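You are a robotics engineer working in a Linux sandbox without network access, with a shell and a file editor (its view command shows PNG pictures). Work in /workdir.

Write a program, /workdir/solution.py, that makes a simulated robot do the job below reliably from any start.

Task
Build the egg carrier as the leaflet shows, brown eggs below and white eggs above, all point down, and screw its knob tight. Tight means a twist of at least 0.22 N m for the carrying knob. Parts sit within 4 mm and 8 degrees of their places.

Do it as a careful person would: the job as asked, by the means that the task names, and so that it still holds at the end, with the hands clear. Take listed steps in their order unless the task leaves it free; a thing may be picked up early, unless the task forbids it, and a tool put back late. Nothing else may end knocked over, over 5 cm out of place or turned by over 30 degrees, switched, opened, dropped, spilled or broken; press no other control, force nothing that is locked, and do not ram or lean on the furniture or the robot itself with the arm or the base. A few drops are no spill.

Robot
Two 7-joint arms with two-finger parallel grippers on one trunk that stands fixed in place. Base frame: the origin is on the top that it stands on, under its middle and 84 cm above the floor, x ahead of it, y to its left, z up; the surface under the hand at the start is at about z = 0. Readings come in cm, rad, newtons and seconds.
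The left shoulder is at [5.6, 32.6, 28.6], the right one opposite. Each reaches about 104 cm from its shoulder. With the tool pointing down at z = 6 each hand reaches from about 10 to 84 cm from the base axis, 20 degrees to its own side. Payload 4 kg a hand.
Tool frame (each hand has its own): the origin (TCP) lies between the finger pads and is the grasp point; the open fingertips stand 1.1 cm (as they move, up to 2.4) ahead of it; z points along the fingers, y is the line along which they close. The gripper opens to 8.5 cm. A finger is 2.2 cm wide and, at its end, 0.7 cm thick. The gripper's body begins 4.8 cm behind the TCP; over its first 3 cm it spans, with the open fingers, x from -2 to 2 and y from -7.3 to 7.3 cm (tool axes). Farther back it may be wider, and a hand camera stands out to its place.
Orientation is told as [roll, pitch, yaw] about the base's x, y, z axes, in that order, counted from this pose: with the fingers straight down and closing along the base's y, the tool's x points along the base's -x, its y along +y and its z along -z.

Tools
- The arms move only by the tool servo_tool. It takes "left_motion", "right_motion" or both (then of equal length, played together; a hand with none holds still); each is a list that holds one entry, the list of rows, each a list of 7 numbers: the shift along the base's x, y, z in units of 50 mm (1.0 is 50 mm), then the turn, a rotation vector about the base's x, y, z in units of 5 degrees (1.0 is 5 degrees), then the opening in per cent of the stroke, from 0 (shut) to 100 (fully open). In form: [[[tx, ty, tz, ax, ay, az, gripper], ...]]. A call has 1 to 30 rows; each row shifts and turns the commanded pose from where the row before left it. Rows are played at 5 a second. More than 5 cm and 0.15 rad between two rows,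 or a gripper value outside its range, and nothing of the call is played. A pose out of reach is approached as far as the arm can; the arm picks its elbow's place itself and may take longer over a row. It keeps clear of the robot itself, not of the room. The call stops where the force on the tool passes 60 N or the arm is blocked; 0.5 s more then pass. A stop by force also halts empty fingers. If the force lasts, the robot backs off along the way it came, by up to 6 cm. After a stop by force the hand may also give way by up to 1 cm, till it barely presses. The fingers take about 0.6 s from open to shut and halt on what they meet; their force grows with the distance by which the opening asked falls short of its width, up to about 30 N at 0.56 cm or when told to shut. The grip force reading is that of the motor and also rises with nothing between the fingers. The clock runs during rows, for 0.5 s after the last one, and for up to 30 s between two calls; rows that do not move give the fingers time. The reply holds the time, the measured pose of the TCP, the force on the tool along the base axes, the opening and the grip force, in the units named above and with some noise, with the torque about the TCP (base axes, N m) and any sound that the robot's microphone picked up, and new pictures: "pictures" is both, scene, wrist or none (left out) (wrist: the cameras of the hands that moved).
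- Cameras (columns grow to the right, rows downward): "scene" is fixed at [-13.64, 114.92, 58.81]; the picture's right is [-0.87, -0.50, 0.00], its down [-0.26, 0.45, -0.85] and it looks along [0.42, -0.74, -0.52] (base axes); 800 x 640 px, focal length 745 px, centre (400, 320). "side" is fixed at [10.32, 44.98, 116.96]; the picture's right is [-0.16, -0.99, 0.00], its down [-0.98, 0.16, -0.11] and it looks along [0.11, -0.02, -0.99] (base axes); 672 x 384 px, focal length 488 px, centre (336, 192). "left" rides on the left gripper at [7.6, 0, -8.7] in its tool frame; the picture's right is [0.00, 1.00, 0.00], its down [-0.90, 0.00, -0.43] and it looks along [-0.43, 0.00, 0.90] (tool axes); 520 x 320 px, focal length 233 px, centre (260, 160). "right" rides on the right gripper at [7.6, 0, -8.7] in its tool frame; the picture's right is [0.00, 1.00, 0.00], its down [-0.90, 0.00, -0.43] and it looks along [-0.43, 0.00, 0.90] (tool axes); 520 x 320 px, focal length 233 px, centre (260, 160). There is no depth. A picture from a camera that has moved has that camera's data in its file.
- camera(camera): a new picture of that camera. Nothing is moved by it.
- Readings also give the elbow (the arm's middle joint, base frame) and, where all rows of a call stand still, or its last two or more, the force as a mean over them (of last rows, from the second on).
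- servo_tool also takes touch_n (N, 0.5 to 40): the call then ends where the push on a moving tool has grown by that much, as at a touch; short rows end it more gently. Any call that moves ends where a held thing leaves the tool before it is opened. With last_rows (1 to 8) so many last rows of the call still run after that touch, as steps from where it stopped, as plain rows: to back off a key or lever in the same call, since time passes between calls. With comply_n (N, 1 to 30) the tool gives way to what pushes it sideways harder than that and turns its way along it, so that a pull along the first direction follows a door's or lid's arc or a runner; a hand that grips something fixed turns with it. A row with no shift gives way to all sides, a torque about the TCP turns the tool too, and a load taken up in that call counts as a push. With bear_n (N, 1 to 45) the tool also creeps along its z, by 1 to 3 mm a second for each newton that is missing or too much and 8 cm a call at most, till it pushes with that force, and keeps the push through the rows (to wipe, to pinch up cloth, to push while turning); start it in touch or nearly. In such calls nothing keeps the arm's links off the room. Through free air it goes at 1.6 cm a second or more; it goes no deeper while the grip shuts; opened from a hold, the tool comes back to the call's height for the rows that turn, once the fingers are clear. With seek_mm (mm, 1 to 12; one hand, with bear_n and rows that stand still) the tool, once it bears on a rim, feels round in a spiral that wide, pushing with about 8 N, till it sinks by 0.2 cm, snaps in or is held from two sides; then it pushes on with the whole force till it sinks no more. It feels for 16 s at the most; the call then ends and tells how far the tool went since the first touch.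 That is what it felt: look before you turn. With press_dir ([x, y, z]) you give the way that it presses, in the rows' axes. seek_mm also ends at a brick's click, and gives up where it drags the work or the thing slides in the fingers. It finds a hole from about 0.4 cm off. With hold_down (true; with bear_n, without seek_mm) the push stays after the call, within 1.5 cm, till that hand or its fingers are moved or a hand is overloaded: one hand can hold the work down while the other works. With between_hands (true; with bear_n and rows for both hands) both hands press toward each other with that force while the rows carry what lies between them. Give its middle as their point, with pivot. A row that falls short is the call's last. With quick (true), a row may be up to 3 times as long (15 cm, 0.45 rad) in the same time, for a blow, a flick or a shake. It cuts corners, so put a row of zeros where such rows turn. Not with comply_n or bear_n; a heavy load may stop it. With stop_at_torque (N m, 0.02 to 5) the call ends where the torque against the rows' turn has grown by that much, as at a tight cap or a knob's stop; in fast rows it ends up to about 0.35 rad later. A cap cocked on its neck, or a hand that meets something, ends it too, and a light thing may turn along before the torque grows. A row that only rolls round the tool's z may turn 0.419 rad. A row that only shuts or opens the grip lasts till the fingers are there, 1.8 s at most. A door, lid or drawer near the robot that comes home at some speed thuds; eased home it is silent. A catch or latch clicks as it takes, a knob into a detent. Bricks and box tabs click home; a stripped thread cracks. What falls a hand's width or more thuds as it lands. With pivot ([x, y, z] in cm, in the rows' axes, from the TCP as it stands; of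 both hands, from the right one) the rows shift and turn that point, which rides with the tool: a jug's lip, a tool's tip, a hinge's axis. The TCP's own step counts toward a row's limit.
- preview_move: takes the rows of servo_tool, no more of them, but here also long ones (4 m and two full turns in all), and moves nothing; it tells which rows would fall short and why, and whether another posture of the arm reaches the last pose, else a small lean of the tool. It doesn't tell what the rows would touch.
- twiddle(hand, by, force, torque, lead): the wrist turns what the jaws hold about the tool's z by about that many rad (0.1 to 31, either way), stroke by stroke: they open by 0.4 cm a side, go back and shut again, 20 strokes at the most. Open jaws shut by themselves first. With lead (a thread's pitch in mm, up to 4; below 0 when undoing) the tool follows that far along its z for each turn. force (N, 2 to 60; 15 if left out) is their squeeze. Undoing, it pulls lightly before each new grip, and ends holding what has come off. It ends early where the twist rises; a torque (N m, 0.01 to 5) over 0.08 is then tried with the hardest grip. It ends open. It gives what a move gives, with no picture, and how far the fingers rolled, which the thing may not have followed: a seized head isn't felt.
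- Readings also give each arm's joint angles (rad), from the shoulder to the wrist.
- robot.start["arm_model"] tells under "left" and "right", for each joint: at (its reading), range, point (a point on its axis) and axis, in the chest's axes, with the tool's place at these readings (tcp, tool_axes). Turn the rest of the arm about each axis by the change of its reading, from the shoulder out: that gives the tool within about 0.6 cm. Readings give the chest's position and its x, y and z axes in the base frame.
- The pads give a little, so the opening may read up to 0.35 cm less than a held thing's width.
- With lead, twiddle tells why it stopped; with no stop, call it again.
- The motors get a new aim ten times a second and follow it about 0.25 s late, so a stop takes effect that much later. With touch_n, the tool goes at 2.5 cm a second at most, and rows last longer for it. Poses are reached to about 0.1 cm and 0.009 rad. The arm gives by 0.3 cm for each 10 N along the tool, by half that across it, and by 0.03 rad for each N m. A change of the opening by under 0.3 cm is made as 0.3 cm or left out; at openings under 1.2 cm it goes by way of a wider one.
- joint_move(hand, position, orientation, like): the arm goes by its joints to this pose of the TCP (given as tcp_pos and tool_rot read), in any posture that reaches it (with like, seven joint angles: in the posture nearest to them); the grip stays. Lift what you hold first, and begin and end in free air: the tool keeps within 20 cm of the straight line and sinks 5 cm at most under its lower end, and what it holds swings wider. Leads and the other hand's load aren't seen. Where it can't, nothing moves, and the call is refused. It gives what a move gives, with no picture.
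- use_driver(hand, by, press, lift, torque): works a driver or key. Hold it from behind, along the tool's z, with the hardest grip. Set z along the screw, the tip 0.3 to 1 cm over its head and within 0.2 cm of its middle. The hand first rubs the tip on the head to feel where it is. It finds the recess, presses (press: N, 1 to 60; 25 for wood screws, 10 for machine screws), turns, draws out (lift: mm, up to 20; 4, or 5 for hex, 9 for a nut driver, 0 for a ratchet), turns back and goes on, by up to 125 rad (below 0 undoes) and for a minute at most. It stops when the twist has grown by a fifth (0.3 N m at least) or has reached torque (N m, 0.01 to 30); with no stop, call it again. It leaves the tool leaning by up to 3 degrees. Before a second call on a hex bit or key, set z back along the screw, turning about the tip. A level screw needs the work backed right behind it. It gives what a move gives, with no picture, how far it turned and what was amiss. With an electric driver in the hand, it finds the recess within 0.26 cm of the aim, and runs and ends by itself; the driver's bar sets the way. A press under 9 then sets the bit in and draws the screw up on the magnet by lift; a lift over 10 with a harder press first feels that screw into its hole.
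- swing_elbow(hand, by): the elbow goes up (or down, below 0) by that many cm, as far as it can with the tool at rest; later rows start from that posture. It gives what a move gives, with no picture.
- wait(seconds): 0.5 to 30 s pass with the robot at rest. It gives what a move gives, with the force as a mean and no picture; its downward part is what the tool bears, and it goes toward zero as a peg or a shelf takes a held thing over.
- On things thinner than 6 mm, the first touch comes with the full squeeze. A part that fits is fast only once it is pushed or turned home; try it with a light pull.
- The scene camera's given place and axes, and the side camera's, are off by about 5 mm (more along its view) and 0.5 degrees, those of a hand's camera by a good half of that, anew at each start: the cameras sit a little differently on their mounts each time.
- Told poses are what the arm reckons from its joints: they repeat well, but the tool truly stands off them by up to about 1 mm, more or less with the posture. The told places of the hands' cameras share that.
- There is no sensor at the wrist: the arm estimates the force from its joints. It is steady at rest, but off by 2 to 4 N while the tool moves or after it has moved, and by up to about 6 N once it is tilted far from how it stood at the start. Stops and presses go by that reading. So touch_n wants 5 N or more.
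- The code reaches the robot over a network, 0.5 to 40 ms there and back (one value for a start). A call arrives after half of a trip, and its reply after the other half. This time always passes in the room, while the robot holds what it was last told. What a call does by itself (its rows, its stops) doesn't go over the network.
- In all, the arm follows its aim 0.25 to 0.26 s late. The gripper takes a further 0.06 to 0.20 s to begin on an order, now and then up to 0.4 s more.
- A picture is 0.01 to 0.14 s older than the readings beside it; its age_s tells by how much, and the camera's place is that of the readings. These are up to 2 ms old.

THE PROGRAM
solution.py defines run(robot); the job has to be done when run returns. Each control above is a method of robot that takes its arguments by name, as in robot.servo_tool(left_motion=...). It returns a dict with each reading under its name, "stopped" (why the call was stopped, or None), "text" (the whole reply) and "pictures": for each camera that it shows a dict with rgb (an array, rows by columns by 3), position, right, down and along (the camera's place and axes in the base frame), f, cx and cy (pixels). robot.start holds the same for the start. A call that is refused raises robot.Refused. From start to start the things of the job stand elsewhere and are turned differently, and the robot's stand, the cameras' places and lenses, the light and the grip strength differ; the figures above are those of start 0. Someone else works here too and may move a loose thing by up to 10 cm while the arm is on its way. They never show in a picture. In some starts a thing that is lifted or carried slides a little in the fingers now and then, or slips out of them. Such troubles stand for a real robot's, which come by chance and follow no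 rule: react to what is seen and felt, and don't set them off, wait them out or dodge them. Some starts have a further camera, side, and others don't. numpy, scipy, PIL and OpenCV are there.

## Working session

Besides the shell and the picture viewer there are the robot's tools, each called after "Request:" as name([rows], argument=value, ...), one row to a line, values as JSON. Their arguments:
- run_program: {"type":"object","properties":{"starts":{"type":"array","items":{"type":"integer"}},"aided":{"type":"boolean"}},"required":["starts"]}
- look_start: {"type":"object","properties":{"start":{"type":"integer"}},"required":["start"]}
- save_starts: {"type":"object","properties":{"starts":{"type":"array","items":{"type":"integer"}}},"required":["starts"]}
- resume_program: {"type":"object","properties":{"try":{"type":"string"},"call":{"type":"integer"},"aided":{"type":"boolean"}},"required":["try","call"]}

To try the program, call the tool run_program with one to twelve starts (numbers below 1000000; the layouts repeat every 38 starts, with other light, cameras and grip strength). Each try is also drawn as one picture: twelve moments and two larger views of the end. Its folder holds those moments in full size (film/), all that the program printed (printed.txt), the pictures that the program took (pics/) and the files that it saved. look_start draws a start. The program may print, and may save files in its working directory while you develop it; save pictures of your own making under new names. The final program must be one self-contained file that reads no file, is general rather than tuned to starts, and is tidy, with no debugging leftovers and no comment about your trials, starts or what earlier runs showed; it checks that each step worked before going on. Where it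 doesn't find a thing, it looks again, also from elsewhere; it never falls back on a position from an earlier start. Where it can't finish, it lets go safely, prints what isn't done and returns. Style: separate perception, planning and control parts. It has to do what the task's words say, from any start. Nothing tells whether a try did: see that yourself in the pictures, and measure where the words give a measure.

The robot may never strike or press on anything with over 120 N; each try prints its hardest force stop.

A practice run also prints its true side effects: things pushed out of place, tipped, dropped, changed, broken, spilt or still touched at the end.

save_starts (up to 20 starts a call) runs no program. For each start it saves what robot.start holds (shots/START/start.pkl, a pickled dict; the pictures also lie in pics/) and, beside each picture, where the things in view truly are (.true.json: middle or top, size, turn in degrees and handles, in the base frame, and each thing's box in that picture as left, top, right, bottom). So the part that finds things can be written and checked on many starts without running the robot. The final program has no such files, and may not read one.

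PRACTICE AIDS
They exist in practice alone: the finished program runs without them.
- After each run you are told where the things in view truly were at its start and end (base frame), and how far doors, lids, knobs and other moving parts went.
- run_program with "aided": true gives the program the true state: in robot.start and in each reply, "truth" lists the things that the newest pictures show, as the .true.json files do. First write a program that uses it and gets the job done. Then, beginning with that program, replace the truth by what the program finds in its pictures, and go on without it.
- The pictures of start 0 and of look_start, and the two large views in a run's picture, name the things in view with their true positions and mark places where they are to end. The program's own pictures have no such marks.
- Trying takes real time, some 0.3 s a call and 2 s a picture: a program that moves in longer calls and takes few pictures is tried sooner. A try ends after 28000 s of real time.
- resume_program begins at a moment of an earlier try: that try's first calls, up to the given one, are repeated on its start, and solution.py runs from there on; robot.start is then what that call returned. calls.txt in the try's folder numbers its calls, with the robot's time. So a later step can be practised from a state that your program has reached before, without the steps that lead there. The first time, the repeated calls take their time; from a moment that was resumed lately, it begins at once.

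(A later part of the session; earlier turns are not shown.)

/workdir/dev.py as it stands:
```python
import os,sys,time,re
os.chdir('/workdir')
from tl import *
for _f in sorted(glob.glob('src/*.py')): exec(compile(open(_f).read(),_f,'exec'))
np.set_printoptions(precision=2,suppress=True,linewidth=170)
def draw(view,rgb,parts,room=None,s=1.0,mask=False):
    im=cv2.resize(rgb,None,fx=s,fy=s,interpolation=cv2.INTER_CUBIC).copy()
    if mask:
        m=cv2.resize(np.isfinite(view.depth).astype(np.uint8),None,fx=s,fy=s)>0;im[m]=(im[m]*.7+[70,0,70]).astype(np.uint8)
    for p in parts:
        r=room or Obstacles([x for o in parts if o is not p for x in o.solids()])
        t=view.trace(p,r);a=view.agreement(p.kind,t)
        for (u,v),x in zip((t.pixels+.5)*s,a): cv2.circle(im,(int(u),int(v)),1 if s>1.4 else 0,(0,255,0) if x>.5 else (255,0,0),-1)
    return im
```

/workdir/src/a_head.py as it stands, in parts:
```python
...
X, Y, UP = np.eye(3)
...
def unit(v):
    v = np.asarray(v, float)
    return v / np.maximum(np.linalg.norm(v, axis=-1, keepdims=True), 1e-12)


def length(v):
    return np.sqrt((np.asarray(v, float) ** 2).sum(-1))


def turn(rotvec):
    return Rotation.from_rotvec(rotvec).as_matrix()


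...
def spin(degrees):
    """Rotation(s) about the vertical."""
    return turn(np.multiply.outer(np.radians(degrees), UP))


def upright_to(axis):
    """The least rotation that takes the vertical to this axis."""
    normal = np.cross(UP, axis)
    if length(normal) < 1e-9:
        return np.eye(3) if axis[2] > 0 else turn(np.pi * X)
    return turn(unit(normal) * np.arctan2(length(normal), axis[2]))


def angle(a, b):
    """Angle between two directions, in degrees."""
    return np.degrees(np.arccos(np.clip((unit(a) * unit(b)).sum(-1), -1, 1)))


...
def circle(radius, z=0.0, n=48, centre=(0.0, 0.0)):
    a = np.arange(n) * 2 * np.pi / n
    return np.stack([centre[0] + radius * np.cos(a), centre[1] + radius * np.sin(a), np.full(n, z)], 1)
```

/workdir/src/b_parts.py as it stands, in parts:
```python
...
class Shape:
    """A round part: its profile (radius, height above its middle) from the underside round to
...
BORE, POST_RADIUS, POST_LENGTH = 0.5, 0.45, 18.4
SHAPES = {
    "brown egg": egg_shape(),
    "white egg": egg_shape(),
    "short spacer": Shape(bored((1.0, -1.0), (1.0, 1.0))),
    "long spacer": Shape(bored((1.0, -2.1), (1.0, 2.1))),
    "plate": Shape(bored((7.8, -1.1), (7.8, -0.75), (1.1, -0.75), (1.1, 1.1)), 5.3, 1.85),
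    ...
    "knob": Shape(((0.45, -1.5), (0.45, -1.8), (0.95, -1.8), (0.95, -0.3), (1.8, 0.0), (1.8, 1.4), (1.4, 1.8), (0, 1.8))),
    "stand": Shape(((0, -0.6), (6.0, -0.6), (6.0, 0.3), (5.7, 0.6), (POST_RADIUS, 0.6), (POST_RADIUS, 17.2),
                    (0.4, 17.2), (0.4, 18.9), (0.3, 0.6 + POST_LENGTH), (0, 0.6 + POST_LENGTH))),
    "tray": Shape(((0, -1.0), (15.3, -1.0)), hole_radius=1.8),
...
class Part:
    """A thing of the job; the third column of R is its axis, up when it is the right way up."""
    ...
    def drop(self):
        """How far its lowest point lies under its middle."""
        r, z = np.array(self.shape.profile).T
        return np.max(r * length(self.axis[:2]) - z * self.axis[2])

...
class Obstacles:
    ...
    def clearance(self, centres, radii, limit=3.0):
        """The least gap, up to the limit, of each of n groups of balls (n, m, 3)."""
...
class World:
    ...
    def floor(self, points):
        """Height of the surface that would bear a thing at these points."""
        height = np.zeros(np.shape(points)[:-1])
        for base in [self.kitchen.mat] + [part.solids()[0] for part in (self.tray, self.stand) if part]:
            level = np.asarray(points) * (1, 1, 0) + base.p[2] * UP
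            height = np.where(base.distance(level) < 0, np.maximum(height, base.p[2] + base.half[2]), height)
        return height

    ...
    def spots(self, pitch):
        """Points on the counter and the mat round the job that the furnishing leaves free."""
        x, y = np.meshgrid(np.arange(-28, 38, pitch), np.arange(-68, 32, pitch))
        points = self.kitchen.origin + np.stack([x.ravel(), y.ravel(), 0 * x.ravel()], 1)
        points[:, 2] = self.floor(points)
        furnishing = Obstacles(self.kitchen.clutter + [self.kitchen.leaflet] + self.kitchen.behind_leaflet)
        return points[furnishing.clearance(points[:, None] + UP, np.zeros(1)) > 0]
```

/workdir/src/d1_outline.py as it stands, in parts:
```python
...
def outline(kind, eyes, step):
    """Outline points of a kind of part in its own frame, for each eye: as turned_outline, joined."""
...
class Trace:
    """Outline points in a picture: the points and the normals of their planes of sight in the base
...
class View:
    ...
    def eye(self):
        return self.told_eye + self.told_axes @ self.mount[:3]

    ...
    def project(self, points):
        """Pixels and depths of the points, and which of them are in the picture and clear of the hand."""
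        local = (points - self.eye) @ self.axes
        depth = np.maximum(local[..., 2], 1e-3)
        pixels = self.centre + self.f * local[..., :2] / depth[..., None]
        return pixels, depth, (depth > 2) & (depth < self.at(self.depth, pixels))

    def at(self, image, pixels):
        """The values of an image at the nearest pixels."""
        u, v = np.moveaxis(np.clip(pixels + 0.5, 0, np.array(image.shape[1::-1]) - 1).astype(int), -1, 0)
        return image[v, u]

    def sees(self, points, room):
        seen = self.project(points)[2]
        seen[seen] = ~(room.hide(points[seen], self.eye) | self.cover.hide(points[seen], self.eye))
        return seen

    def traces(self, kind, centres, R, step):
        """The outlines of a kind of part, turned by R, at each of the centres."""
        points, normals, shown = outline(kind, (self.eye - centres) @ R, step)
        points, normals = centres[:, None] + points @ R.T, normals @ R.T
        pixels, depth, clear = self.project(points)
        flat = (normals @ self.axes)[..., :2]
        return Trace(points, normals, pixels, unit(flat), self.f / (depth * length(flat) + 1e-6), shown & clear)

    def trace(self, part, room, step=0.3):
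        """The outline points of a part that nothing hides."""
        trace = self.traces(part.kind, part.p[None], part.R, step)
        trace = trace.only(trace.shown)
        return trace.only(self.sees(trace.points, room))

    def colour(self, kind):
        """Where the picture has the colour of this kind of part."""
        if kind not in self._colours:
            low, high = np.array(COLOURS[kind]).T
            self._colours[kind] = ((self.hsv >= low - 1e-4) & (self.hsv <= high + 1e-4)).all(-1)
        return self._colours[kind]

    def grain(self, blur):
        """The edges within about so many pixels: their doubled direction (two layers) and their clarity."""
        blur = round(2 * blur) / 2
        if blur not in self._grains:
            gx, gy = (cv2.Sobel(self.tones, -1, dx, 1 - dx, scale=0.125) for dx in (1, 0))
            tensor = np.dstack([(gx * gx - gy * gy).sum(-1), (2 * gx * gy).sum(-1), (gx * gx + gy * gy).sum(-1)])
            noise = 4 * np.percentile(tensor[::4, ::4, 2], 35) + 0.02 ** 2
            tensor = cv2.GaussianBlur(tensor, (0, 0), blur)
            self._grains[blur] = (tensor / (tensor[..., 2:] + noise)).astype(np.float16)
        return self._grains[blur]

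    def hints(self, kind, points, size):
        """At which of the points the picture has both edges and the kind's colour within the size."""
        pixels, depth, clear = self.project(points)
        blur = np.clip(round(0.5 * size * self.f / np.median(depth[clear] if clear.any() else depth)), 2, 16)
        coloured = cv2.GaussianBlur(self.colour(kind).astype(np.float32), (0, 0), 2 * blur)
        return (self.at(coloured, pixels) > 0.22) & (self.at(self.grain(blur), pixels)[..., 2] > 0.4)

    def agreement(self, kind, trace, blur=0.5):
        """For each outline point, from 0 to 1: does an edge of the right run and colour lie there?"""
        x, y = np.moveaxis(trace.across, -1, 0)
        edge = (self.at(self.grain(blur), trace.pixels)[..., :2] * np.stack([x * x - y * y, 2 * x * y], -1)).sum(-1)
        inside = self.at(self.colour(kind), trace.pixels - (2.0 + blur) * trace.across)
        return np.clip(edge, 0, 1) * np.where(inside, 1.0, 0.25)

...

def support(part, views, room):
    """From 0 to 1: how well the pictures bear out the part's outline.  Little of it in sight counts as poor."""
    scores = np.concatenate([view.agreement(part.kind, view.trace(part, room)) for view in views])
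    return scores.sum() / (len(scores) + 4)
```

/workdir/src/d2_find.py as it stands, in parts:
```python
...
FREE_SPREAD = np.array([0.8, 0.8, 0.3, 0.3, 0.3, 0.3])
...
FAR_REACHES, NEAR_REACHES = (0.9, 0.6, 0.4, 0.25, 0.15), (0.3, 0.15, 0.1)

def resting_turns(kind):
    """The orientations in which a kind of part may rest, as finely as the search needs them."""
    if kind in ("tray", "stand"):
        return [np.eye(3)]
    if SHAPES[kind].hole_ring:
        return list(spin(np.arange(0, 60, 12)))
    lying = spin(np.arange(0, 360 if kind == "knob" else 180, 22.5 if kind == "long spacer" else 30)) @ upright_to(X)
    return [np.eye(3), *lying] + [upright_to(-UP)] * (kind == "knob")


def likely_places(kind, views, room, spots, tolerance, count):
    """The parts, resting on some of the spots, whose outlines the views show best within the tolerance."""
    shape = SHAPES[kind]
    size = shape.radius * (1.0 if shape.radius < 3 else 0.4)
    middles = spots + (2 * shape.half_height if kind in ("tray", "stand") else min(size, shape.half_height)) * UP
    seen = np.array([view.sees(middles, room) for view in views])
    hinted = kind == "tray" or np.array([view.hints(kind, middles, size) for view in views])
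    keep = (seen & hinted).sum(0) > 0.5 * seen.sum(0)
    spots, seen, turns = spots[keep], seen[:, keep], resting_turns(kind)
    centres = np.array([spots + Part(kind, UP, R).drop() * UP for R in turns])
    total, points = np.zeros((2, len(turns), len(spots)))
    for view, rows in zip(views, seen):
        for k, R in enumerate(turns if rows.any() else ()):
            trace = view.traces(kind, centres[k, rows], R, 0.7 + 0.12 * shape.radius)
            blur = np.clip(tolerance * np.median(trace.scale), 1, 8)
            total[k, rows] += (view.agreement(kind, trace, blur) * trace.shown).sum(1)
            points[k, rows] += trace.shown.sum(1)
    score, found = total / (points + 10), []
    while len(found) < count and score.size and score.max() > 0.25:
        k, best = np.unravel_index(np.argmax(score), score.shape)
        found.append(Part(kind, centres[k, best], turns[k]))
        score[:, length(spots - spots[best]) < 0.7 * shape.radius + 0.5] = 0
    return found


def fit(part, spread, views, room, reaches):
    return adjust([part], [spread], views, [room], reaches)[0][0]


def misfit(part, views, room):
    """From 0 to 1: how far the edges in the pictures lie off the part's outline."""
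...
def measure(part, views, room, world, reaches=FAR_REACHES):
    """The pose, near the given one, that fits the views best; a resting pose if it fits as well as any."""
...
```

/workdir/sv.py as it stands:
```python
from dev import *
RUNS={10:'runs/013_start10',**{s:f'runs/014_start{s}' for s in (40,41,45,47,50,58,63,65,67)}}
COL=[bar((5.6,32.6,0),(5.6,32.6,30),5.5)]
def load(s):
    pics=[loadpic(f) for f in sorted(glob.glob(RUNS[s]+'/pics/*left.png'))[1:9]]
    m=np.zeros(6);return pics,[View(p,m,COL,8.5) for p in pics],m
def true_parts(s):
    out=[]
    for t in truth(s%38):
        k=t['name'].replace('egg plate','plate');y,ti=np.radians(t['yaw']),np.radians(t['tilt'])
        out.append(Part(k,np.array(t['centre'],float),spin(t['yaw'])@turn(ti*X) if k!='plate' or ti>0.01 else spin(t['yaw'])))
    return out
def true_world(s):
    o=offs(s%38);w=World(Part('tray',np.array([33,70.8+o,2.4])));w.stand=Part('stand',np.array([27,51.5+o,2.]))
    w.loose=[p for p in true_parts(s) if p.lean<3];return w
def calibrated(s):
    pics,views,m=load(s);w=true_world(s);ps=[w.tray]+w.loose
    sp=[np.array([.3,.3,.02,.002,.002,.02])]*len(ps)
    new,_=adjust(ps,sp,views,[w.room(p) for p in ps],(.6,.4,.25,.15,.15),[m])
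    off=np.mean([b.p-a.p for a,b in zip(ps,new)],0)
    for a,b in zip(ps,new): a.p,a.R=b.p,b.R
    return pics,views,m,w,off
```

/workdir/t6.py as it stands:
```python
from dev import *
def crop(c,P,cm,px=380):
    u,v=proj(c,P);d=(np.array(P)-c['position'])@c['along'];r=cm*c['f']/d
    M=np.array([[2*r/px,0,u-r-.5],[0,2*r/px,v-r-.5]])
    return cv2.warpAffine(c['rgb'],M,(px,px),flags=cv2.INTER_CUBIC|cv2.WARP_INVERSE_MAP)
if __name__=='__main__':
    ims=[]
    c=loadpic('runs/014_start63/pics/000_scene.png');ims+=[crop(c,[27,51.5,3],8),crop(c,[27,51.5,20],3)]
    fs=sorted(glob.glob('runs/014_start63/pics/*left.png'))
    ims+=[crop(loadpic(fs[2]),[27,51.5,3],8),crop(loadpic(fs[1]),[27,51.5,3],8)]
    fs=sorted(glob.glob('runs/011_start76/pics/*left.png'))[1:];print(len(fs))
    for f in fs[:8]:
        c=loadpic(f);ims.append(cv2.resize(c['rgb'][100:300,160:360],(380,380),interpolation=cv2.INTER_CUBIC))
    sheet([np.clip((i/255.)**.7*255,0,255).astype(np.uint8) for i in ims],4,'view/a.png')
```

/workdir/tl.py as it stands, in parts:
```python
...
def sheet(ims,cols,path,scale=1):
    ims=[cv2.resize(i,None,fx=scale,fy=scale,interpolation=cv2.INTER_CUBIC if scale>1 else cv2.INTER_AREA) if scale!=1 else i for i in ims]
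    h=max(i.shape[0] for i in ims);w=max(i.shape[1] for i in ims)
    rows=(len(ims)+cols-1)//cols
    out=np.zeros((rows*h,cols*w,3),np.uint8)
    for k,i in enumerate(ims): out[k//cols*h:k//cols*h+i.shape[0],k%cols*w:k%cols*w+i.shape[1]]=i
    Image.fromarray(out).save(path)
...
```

```bash
cd /workdir && python - <<'EOF'
import re
p='src/b_parts.py';s=open(p).read()
s=s.replace('''    "stand": Shape(((0, -0.6), (6.0, -0.6), (6.0, 0.3), (5.7, 0.6), (POST_RADIUS, 0.6), (POST_RADIUS, 17.2),
                    (0.4, 17.2), (0.4, 18.9), (0.3, 0.6 + POST_LENGTH), (0, 0.6 + POST_LENGTH))),''','''    "stand": Shape(((0, -0.6), (6.0, -0.6), (6.0, 0.6), (POST_RADIUS, 0.6), (POST_RADIUS, 17.2),
                    (0.4, 17.2), (0.4, 0.6 + POST_LENGTH), (0, 0.6 + POST_LENGTH))),''')
open(p,'w').write(s)
p='src/d1_outline.py';s=open(p).read()
a=s.index('    def grain(self, blur):');b=s.index('    def agreement(')
s=s[:a]+'''    def grain(self, blur):
        """The edges within about so many pixels: their doubled direction (two layers) and their clarity."""
        blur = round(2 * blur) / 2
        if blur not in self._grains:
            gx, gy = (cv2.Sobel(self.tones, -1, dx, 1 - dx, scale=0.125) for dx in (1, 0))
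            tensor = np.dstack([(gx * gx - gy * gy).sum(-1), (2 * gx * gy).sum(-1), (gx * gx + gy * gy).sum(-1)])
            gain = np.exp(-2 * self.tones.mean(-1))
            noise = 4 * np.percentile((tensor[..., 2] / gain)[::4, ::4], 35) * gain + 0.02 ** 2
            tensor, noise = (cv2.GaussianBlur(layer, (0, 0), blur) for layer in (tensor, noise))
            self._grains[blur] = (tensor / (tensor[..., 2] + noise)[..., None]).astype(np.float16)
        return self._grains[blur]

    def hints(self, kind, points, size):
        """At which of the points the picture has the kind's colour and edges that run in several
        directions, within the size."""
        pixels, depth, clear = self.project(points)
        blur = np.clip(round(0.6 * size * self.f / np.median(depth[clear] if clear.any() else depth)), 2, 16)
        coloured = cv2.GaussianBlur(self.colour(kind).astype(np.float32), (0, 0), 1.5 * blur)
        grain = self.at(self.grain(blur), pixels).astype(float)
        return (self.at(coloured, pixels) > 0.22) & (grain[:, 2] - length(grain[:, :2]) > 0.3)

'''+s[b:]
open(p,'w').write(s)
EOF
cat > t8.py <<'EOF'
from sv import *
def sect(part,views,room):
    tr=[(v,v.trace(part,room)) for v in views]
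    sc=np.concatenate([v.agreement(part.kind,t) for v,t in tr]);n=np.vstack([t.normals for v,t in tr])
    k=((np.arctan2(n[:,1],n[:,0])/np.pi*3)%6).astype(int)
    m=(np.bincount(k,sc,6)+.6)/(np.bincount(k,minlength=6)+2)
    return np.exp(np.log(m).mean())
if __name__=='__main__':
  for s in [int(a) for a in sys.argv[1:]] or RUNS:
    pics,views,m,w,off=calibrated(s);T=true_parts(s);w.loose=[p for p in w.loose if not p.is_spacer]
    room=w.room();spots=w.spots(.4);free=spots[room.clearance(spots[:, None] + 1.3 * UP, np.zeros(1)) > 0.5]
    for kind in ('knob','short spacer','long spacer'):
        t=time.time();mid=free+UP;seen=np.array([v.sees(mid,room) for v in views]);h=np.array([v.hints(kind,mid,SHAPES[kind].radius) for v in views])
        n=((seen&h).sum(0)>.5*seen.sum(0)).sum();t=time.time()
        f=likely_places(kind,views,room,free,.25,7);t=time.time()-t;o=[]
        for g in f:
            p=measure(g,views,room,w);tag=''.join('T' if x.kind==kind else 'x' for x in T if length(x.p-p.p)<1.2)
            o.append(f'{tag}{p.p[0]:.0f},{p.p[1]:.0f}:{support(p,views,room):.2f}/{sect(p,views,room):.2f}/{1-misfit(p,views,room):.2f}')
        print(s,kind[:5],n,f'{t:.0f}s',' '.join(o))
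EOF
python t8.py 10 40 41 45 47 > /tmp/a.txt & python t8.py 50 58 63 65 67 > /tmp/b.txt; wait; cat /tmp/a.txt /tmp/b.txt
```

```text
10 knob 3516 12s 23,-5:0.74/0.73/0.61 1,-3:0.27/0.20/0.35 44,60:0.29/0.17/0.27 49,17:0.37/0.17/0.37 -1,-1:0.37/0.19/0.42 43,-1:0.37/0.37/0.33 -0,3:0.30/0.19/0.36
10 short 871 1s 20,31:0.38/0.26/0.32 T16,17:0.62/0.62/0.64 20,30:0.33/0.24/0.28 17,19:0.42/0.22/0.41 17,29:0.34/0.18/0.30 T17,17:0.34/0.17/0.38 17,15:0.32/0.14/0.33
10 long  871 1s x16,17:0.46/0.33/0.43 23,-5:0.34/0.28/0.25 16,19:0.44/0.25/0.38 19,3:0.55/0.56/0.53 0,2:0.26/0.19/0.32 19,56:0.19/0.15/0.19 23,-6:0.28/0.28/0.23
40 knob 3042 12s 44,-21:0.70/0.69/0.72 10,35:0.24/0.20/0.21 45,-21:0.41/0.39/0.36 -1,31:0.02/0.08/0.05 2,-3:0.26/0.20/0.38 -1,-1:0.36/0.30/0.37 33,-39:0.32/0.30/0.30
40 short 1737 1s 29,53:0.41/0.27/0.36 24,53:0.47/0.23/0.46 20,33:0.56/0.46/0.53 2,-4:0.31/0.17/0.37 20,45:0.56/0.33/0.54 48,12:0.43/0.30/0.46 T42,-11:0.49/0.49/0.53
40 long  1737 2s T38,-22:0.72/0.72/0.76 25,53:0.29/0.22/0.28 28,53:0.27/0.22/0.27 x59,44:0.44/0.43/0.35 49,6:0.43/0.21/0.41 39,-22:0.36/0.32/0.32 20,33:0.51/0.42/0.47
41 knob 1570 4s 47,18:0.53/0.50/0.48 22,58:0.25/0.20/0.29 10,37:0.16/0.12/0.19 45,15:0.15/0.13/0.18
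41 short 869 1s T39,57:0.73/0.73/0.73 x29,62:0.35/0.29/0.38 20,98:0.53/0.33/0.52 31,43:0.35/0.28/0.35 38,21:0.39/0.32/0.38 34,39:0.27/0.28/0.25 38,49:0.32/0.22/0.31
41 long  869 1s 37,21:0.72/0.71/0.68 T29,61:0.62/0.63/0.64 9,36:0.40/0.29/0.34 53,96:0.35/0.32/0.28 56,96:0.43/0.32/0.32 23,20:0.25/0.14/0.22 18,99:0.35/0.19/0.43
45 knob 1437 4s 25,21:0.71/0.70/0.63 26,22:0.34/0.33/0.31 44,79:0.29/0.13/0.35 -1,-2:0.27/0.25/0.38 -0,-5:0.24/0.22/0.32 26,20:0.43/0.42/0.40 3,-1:0.28/0.14/0.36
45 short 1207 1s T19,24:0.65/0.66/0.66 28,21:0.33/0.24/0.33 19,-4:0.35/0.20/0.36 42,14:0.32/0.28/0.32 42,20:0.29/0.21/0.33 19,12:0.36/0.30/0.33 50,50:0.40/0.24/0.46
45 long  1207 1s 36,32:0.70/0.69/0.66 T20,12:0.63/0.64/0.62 54,67:0.36/0.33/0.34 26,22:0.33/0.33/0.29 53,67:0.30/0.26/0.34 42,19:0.31/0.20/0.30 1,-3:0.25/0.15/0.33
47 knob 1757 6s 23,11:0.81/0.80/0.74 2,-3:0.26/0.21/0.31 35,12:0.45/0.45/0.31 -1,-15:0.25/0.16/0.20 24,65:0.30/0.28/0.28 4,1:0.29/0.26/0.29 39,8:0.45/0.44/0.29
47 short 1215 1s T16,57:0.68/0.67/0.76 20,78:0.50/0.34/0.43 x29,38:0.47/0.40/0.47 19,4:0.54/0.39/0.53 17,79:0.36/0.21/0.35 35,12:0.38/0.32/0.32 29,39:0.41/0.33/0.48
47 long  1215 1s T29,39:0.77/0.76/0.77 24,35:0.72/0.72/0.74 10,2:0.36/0.31/0.30 -2,-16:0.30/0.22/0.39 x17,57:0.43/0.40/0.40 19,79:0.21/0.15/0.24 30,38:0.40/0.32/0.38
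50 knob 2114 6s 44,-11:0.65/0.64/0.73 16,72:0.27/0.20/0.35 17,72:0.20/0.17/0.26 13,72:0.34/0.18/0.37 44,-15:0.27/0.24/0.31 -1,-2:0.36/0.35/0.41 46,-12:0.39/0.37/0.43
50 short 1163 1s T37,21:0.74/0.74/0.77 45,-14:0.31/0.22/0.38 34,42:0.33/0.22/0.33 20,15:0.25/0.20/0.27 21,-14:0.35/0.33/0.27 23,20:0.35/0.24/0.33 34,42:0.35/0.19/0.35
50 long  1163 1s 37,-7:0.71/0.70/0.77 19,16:0.27/0.25/0.23 48,7:0.43/0.27/0.49 48,8:0.30/0.26/0.37 23,-9:0.26/0.23/0.26 44,-15:0.31/0.24/0.35 47,10:0.41/0.35/0.48
58 knob 1474 5s 47,12:0.68/0.67/0.65 63,83:0.50/0.26/0.38 64,83:0.29/0.21/0.31 13,83:0.40/0.21/0.47 43,83:0.26/0.13/0.27 52,-7:0.28/0.11/0.30 50,56:0.24/0.19/0.25
58 short 1143 1s -1,-2:0.42/0.27/0.53 T34,19:0.74/0.73/0.69 52,59:0.52/0.30/0.46 50,59:0.53/0.34/0.55 64,82:0.25/0.16/0.34 17,28:0.28/0.28/0.29 x44,26:0.40/0.33/0.40
58 long  1143 1s T44,27:0.78/0.77/0.68 32,21:0.31/0.21/0.25 50,59:0.76/0.62/0.77 29,52:0.25/0.19/0.22 32,20:0.33/0.27/0.33 1,3:0.26/0.26/0.25 45,27:0.37/0.27/0.36
63 knob 2488 7s 47,1:0.60/0.57/0.74 4,-0:0.30/0.26/0.35 2,-3:0.23/0.19/0.36 28,63:0.23/0.18/0.22 50,11:0.12/0.09/0.17 16,44:0.18/0.12/0.18 50,57:0.25/0.16/0.30
63 short 1306 1s T38,36:0.77/0.76/0.78 x17,42:0.55/0.26/0.58 2,43:0.08/0.18/0.09 29,-4:0.41/0.19/0.42 29,-3:0.33/0.15/0.31 14,41:0.43/0.25/0.41 50,54:0.38/0.20/0.40
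63 long  1306 1s 23,8:0.71/0.72/0.76 T16,41:0.73/0.68/0.69 51,53:0.41/0.38/0.42 -0,4:0.35/0.28/0.40 18,78:0.31/0.26/0.33 17,45:0.42/0.25/0.37 16,21:0.37/0.22/0.29
65 knob 2040 6s 42,-4:0.58/0.59/0.59 42,-5:0.51/0.45/0.49 43,-7:0.41/0.38/0.40 41,-3:0.40/0.39/0.40 -0,-2:0.26/0.25/0.38 4,1:0.24/0.15/0.27 3,-2:0.32/0.21/0.43
65 short 1469 1s T46,44:0.62/0.60/0.64 50,53:0.36/0.20/0.41 x40,11:0.36/0.29/0.43 2,82:0.52/0.25/0.60 51,13:0.37/0.16/0.39 2,-4:0.34/0.21/0.38 37,41:0.38/0.37/0.41
65 long  1469 1s T40,11:0.68/0.67/0.65 37,41:0.67/0.67/0.67 50,52:0.47/0.33/0.47 1,-4:0.32/0.13/0.33 2,-2:0.17/0.12/0.27 50,13:0.17/0.18/0.29 -1,4:0.36/0.27/0.36
67 knob 1862 5s 43,-14:0.70/0.69/0.63 44,60:0.29/0.15/0.31 44,-15:0.39/0.39/0.35 -1,-1:0.36/0.26/0.37 9,-30:0.33/0.20/0.32 2,-2:0.20/0.17/0.22 0,2:0.35/0.28/0.34
67 short 1256 1s 20,31:0.37/0.28/0.33 20,30:0.39/0.25/0.33 T46,16:0.68/0.66/0.69 34,32:0.39/0.24/0.29 23,-3:0.25/0.23/0.23 25,6:0.40/0.25/0.34 17,57:0.32/0.21/0.33
67 long  1256 1s T38,-2:0.75/0.75/0.70 0,3:0.47/0.36/0.40 58,54:0.44/0.37/0.28 19,30:0.30/0.25/0.26 41,13:0.66/0.65/0.70 19,31:0.35/0.31/0.31 35,31:0.29/0.14/0.27
```

```bash
cd /workdir && cat > t9.py <<'EOF'
from sv import *
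from t6 import crop
ims=[]
for s,P in ((40,[48.5,12,2]),(50,[45.8,10.1,3.5]),(58,[50,59,1]),(40,[41.4,-11.1,2.4]),(10,[50,20.2,2.3])):
    pics,views,m=load(s);row=[crop(c,P,6,220) for c,v in zip(pics,views) if v.project(np.array([P],float))[2][0]]
    ims+=(row+[row[0]*0]*6)[:6]
sheet(ims,6,'view/a.png')
EOF
python t9.py
```

```text
(no output)
```

View /workdir/view/a.png

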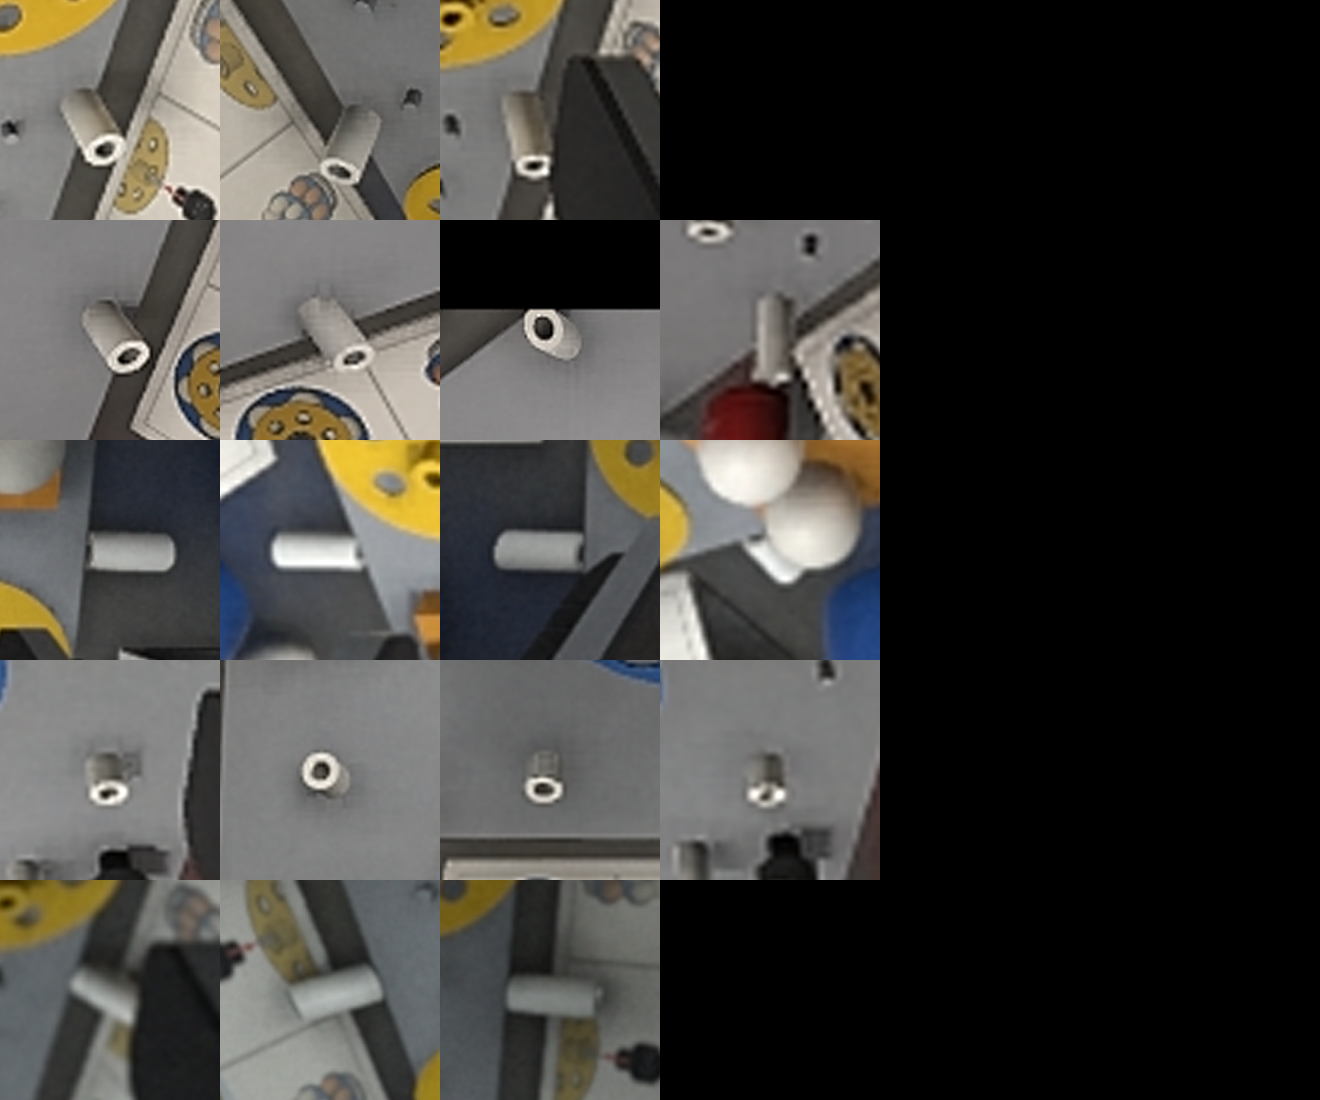

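```bash
cd /workdir && python - <<'EOF'
p='src/d1_outline.py';s=open(p).read()
a=s.index('    def traces(self');b=s.index('    def trace(self')
s=s[:a]+'''    def traces(self, kind, centres, R, step):
        """The outlines of a kind of part, turned by R, at each of the centres; near ones share theirs."""
        _, first, cell = np.unique(np.round(centres / 4) @ (1e6, 1e3, 1), return_index=True, return_inverse=True)
        points, normals, shown = outline(kind, (self.eye - centres[first]) @ R, step)
        order = np.argsort(~shown, 1, kind="stable")[:, :shown.sum(1).max()]
        points, normals, shown = (a[np.arange(len(first))[:, None], order] for a in (points @ R.T, normals @ R.T, shown))
        flat = (normals @ self.axes)[..., :2]
        points = centres[:, None] + points[cell]
        pixels, depth, clear = self.project(points)
        scale = self.f / (depth * length(flat)[cell] + 1e-6)
        return Trace(points, normals[cell], pixels, unit(flat)[cell], scale, shown[cell] & clear)

'''+s[b:]
a=s.index('def support(')
s=s[:a]+'''def tally(view, kind, trace, blur=0.5):
    """For six sides of an outline: the sum of its points' agreement, and their number."""
    side = np.argmax(trace.normals @ circle(1.0, n=6).T, -1)
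    members = (side[..., None] == np.arange(6)) & trace.shown[..., None]
    return np.array([(view.agreement(kind, trace, blur)[..., None] * members).sum(-2), members.sum(-2)])


def all_round(tallies):
    """From 0 to 1: how well an outline is borne out on all of its sides.  Little of it in sight counts as poor."""
    return np.exp(np.log((tallies[0] + 0.4) / (tallies[1] + 1.5)).mean(-1))


def support(part, views, room):
    return all_round(sum(tally(view, part.kind, view.trace(part, room)) for view in views))
'''
open(p,'w').write(s)
p='src/d2_find.py';s=open(p).read()
a=s.index('def resting_turns');b=s.index('def fit(')
s=s[:a]+'''def resting_turns(kind):
    """The orientations in which a kind of part may rest, as finely as the search needs them."""
    if kind in ("tray", "stand"):
        return [np.eye(3)]
    if SHAPES[kind].hole_ring:
        return list(spin(np.arange(0, 60, 12)))
    leans = {"knob": ((90, 10), (180, 1)), "long spacer": ((90, 16), (45, 10))}.get(kind, ((90, 12),))
    turns = [spin(360 * k / n) @ turn(np.radians(lean) * Y) for lean, n in leans for k in range(n)]
    return [np.eye(3)] + [R for R in turns if kind == "knob" or abs(R[2, 2]) > 0.1 or R[:, 2] @ (0.01, 1, 0) > 0]


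def likely_places(kind, views, room, spots, tolerance, count):
    """The parts, resting on some of the spots, whose outlines the views show best within the tolerance."""
    shape = SHAPES[kind]
    size = shape.radius * (1.0 if shape.radius < 3 else 0.6)
    middles = spots + (2 * shape.half_height if kind in ("tray", "stand") else min(1.5, shape.half_height)) * UP
    seen = np.array([view.sees(middles, room) for view in views])
    hinted = kind == "tray" or np.array([view.hints(kind, middles, size) for view in views])
    keep = (seen & hinted).sum(0) >= np.maximum(0.5 * seen.sum(0), 1)
    spots, seen, turns = spots[keep], seen[:, keep], resting_turns(kind)
    centres = np.array([spots + Part(kind, UP, R).drop() * UP for R in turns])
    tallies = np.zeros((2, len(turns), len(spots), 6))
    for view, rows in zip(views, seen):
        for k, R in enumerate(turns if rows.any() else ()):
            trace = view.traces(kind, centres[k, rows], R, 0.4 + 0.16 * shape.radius)
            tallies[:, k, rows] += tally(view, kind, trace, np.clip(tolerance * np.median(trace.scale), 1, 8))
    score, found = all_round(tallies), []
    while len(found) < count and score.size and score.max() > 0.28:
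        k, best = np.unravel_index(np.argmax(score), score.shape)
        found.append(Part(kind, centres[k, best], turns[k]))
        alike = np.array([min(angle(R[:, 2], turns[k][:, 2]), angle(R[:, 2], -turns[k][:, 2])) < 40 for R in turns])
        score[np.ix_(alike | (shape.radius > 2), length(spots - spots[best]) < 0.7 * shape.radius + 0.5)] = 0
    return found


'''+s[b:]
open(p,'w').write(s)
EOF
cat > t8.py <<'EOF'
from sv import *
for s in [int(a) for a in sys.argv[1:]] or RUNS:
    pics,views,m,w,off=calibrated(s);T=true_parts(s);w.loose=[p for p in w.loose if not p.is_spacer]+[p for p in T if p.lean>3 and not p.is_spacer]
    room=w.room();spots=w.spots(.4);free=spots[room.clearance(spots[:, None] + 1.3 * UP, np.zeros(1)) > 0.5];o=[];t=time.time()
    for kind in ('knob','short spacer','long spacer'):
        f=likely_places(kind,views,room,free,.25,8);o.append('|'+kind[:5]);r=[]
        for i,g in enumerate(f):
            p=measure(g,views,room,w);tag=''.join('T' if x.kind==kind else 'x' for x in T if length(x.p-p.p)<1.2)
            if all(length(p.p-q.p)>.5 or support(p,views,room)>a+.01 for a,q,_ in r): r.append((support(p,views,room),p,f'#{i}{tag} {p.p[0]:.0f},{p.p[1]:.0f},{p.lean:.0f}°'))
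        o+=[f'{x}:{a:.2f}' for a,p,x in sorted(r,key=lambda x:-x[0])[:2+(kind=='long spacer')]]
    print(s,f'{time.time()-t:.0f}s',' '.join(o))
EOF
export OMP_NUM_THREADS=1 OPENBLAS_NUM_THREADS=1; python t8.py 10 40 41 45 47 > /tmp/a.txt & python t8.py 50 58 63 65 67 > /tmp/b.txt; wait; cat /tmp/a.txt /tmp/b.txt
```

```text
10 15s |knob #0 23,-5,0°:0.74 #7 43,-1,170°:0.37 |short #2T 16,17,13°:0.58 #1T 16,17,90°:0.55 |long  #0 19,3,0°:0.57 #7 48,18,68°:0.38 #3 0,3,90°:0.34
40 11s |knob #0 44,-21,0°:0.69 #3 44,-23,66°:0.38 |short #3T 41,-11,0°:0.59 #2T 42,-11,90°:0.49 |long  #0T 38,-22,0°:0.71 #1 48,11,45°:0.37 #6 20,53,98°:0.36
41 9s |knob #0 47,18,22°:0.50 #2 30,85,180°:0.35 |short #0T 39,57,0°:0.73 #7 29,63,0°:0.43 |long  #1 37,21,0°:0.70 #0T 29,61,0°:0.63 #2 49,65,43°:0.45
45 9s |knob #0 25,21,0°:0.68 #2 26,21,108°:0.38 |short #0T 19,24,0°:0.65 #7 37,33,88°:0.36 |long  #0 36,32,0°:0.69 #1T 20,12,0°:0.65 #4 37,34,36°:0.44
47 9s |knob #0 23,11,0°:0.80 #4 35,12,20°:0.44 |short #0T 16,57,93°:0.65 #2 24,-3,68°:0.40 |long  #0T 29,39,0°:0.76 #1 24,35,0°:0.72 #6 30,40,39°:0.48
50 15s |knob #0 44,-11,0°:0.61 #1 45,-11,89°:0.41 |short #0T 37,21,0°:0.73 #7 47,10,90°:0.43 |long  #1 37,-7,0°:0.70 #0T 46,10,0°:0.69 #4 47,8,41°:0.37
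58 9s |knob #0 47,12,0°:0.67 #1 48,12,68°:0.41 |short #0T 34,19,0°:0.73 #6 46,27,0°:0.43 |long  #0T 44,27,0°:0.78 #1 50,59,90°:0.61 #2 45,26,33°:0.54
63 11s |knob #0 47,1,0°:0.58 #2 -1,-4,90°:0.28 |short #0T 38,36,0°:0.76 #7 37,22,60°:0.39 |long  #0 23,8,0°:0.73 #7 23,9,37°:0.41 #3x 38,36,27°:0.39
65 11s |knob #0 42,-4,0°:0.56 #1 42,-5,73°:0.50 |short #0T 46,44,0°:0.61 #3x 40,11,0°:0.39 |long  #0T 40,11,0°:0.67 #1 37,41,0°:0.67 #2 40,10,42°:0.46
67 9s |knob #0 43,-14,0°:0.69 #6 44,-15,61°:0.43 |short #0T 46,16,0°:0.67 #7T 47,17,90°:0.35 |long  #0T 38,-2,0°:0.73 #1 41,13,0°:0.64 #4T 39,-2,25°:0.54
```

```bash
cd /workdir && cat > t9.py <<'EOF'
from sv import *
from t6 import crop
ims=[]
for s,P,ax in ((40,[47,11.5,3.5],UP),(63,[15.8,41.6,1],X),(10,[50,20.2,2.3],[.74,.1,.67]),(41,[47,18,3.2],UP)):
    pics,views,m,w,off=calibrated(s);w.loose=[p for p in w.loose if not p.is_spacer];room=w.room();kind='knob' if s==41 else 'long spacer'
    g=Part(kind,np.array(P,float),upright_to(unit(ax)));p=fit(g,FREE_SPREAD,views,room,FAR_REACHES);mid=(p.p*(1,1,0)+(w.floor(p.p)+1.5)*UP)[None]
    print(s,p.p,p.axis,round(support(p,views,room),2),[(int(v.sees(mid,room)[0]),int(v.hints(kind,mid,1.)[0])) for v in views])
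    tl=sum(tally(v,kind,v.trace(p,room)) for v in views);print(tl[0]/tl[1],tl[1])
    print([round(float(all_round(sum(tally(v,kind,v.trace(p,room,.56),b) for v in views))),2) for b in (1,1.5,2)])
    row=[crop(dict(c,rgb=draw(v,c['rgb'],[p],room,s=4),f=c['f']*4,cx=c['cx']*4,cy=c['cy']*4),P,5,220) for c,v in zip(pics,views) if v.project(np.array([P],float))[2][0]]
    ims+=(row+[row[0]*0]*6)[:6]
sheet(ims,6,'view/a.png')
EOF
python t9.py
```

```text
40 [47.02 12.35  3.76] [-0.04 -0.02  1.  ] 0.5 [(0, 0), (1, 1), (0, 0), (0, 0), (0, 0), (0, 1), (1, 1), (1, 0)]
[0.48 0.47 0.65 0.57 0.36 0.57] [28. 42. 32. 36. 36. 48.]
[0.47, 0.43, 0.38]
63 [15.57 41.5   1.01] [ 1.   -0.   -0.01] 0.73 [(1, 0), (1, 0), (1, 0), (0, 0), (0, 0), (0, 0), (1, 0), (0, 0)]
[0.73 0.85 0.8  0.67 0.7  0.75] [79. 36. 37. 44. 41. 40.]
[0.67, 0.62, 0.58]
10 [49.77 20.03  2.2 ] [0.83 0.01 0.56] 0.64 [(1, 0), (1, 0), (0, 1), (0, 0), (0, 0), (0, 0), (1, 0), (0, 0)]
[0.47 0.9  0.86 0.34 0.83 0.86] [38. 23. 16. 23. 27. 17.]
[0.59, 0.53, 0.46]
41 [46.72 18.35  3.18] [-0.02 -0.    1.  ] 0.53 [(0, 0), (0, 1), (0, 1), (1, 0), (1, 0), (0, 0), (0, 0), (0, 0)]
[0.72 0.42 0.43 0.78 0.65 0.37] [18. 23. 35. 32. 36. 17.]
[0.48, 0.45, 0.41]
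```

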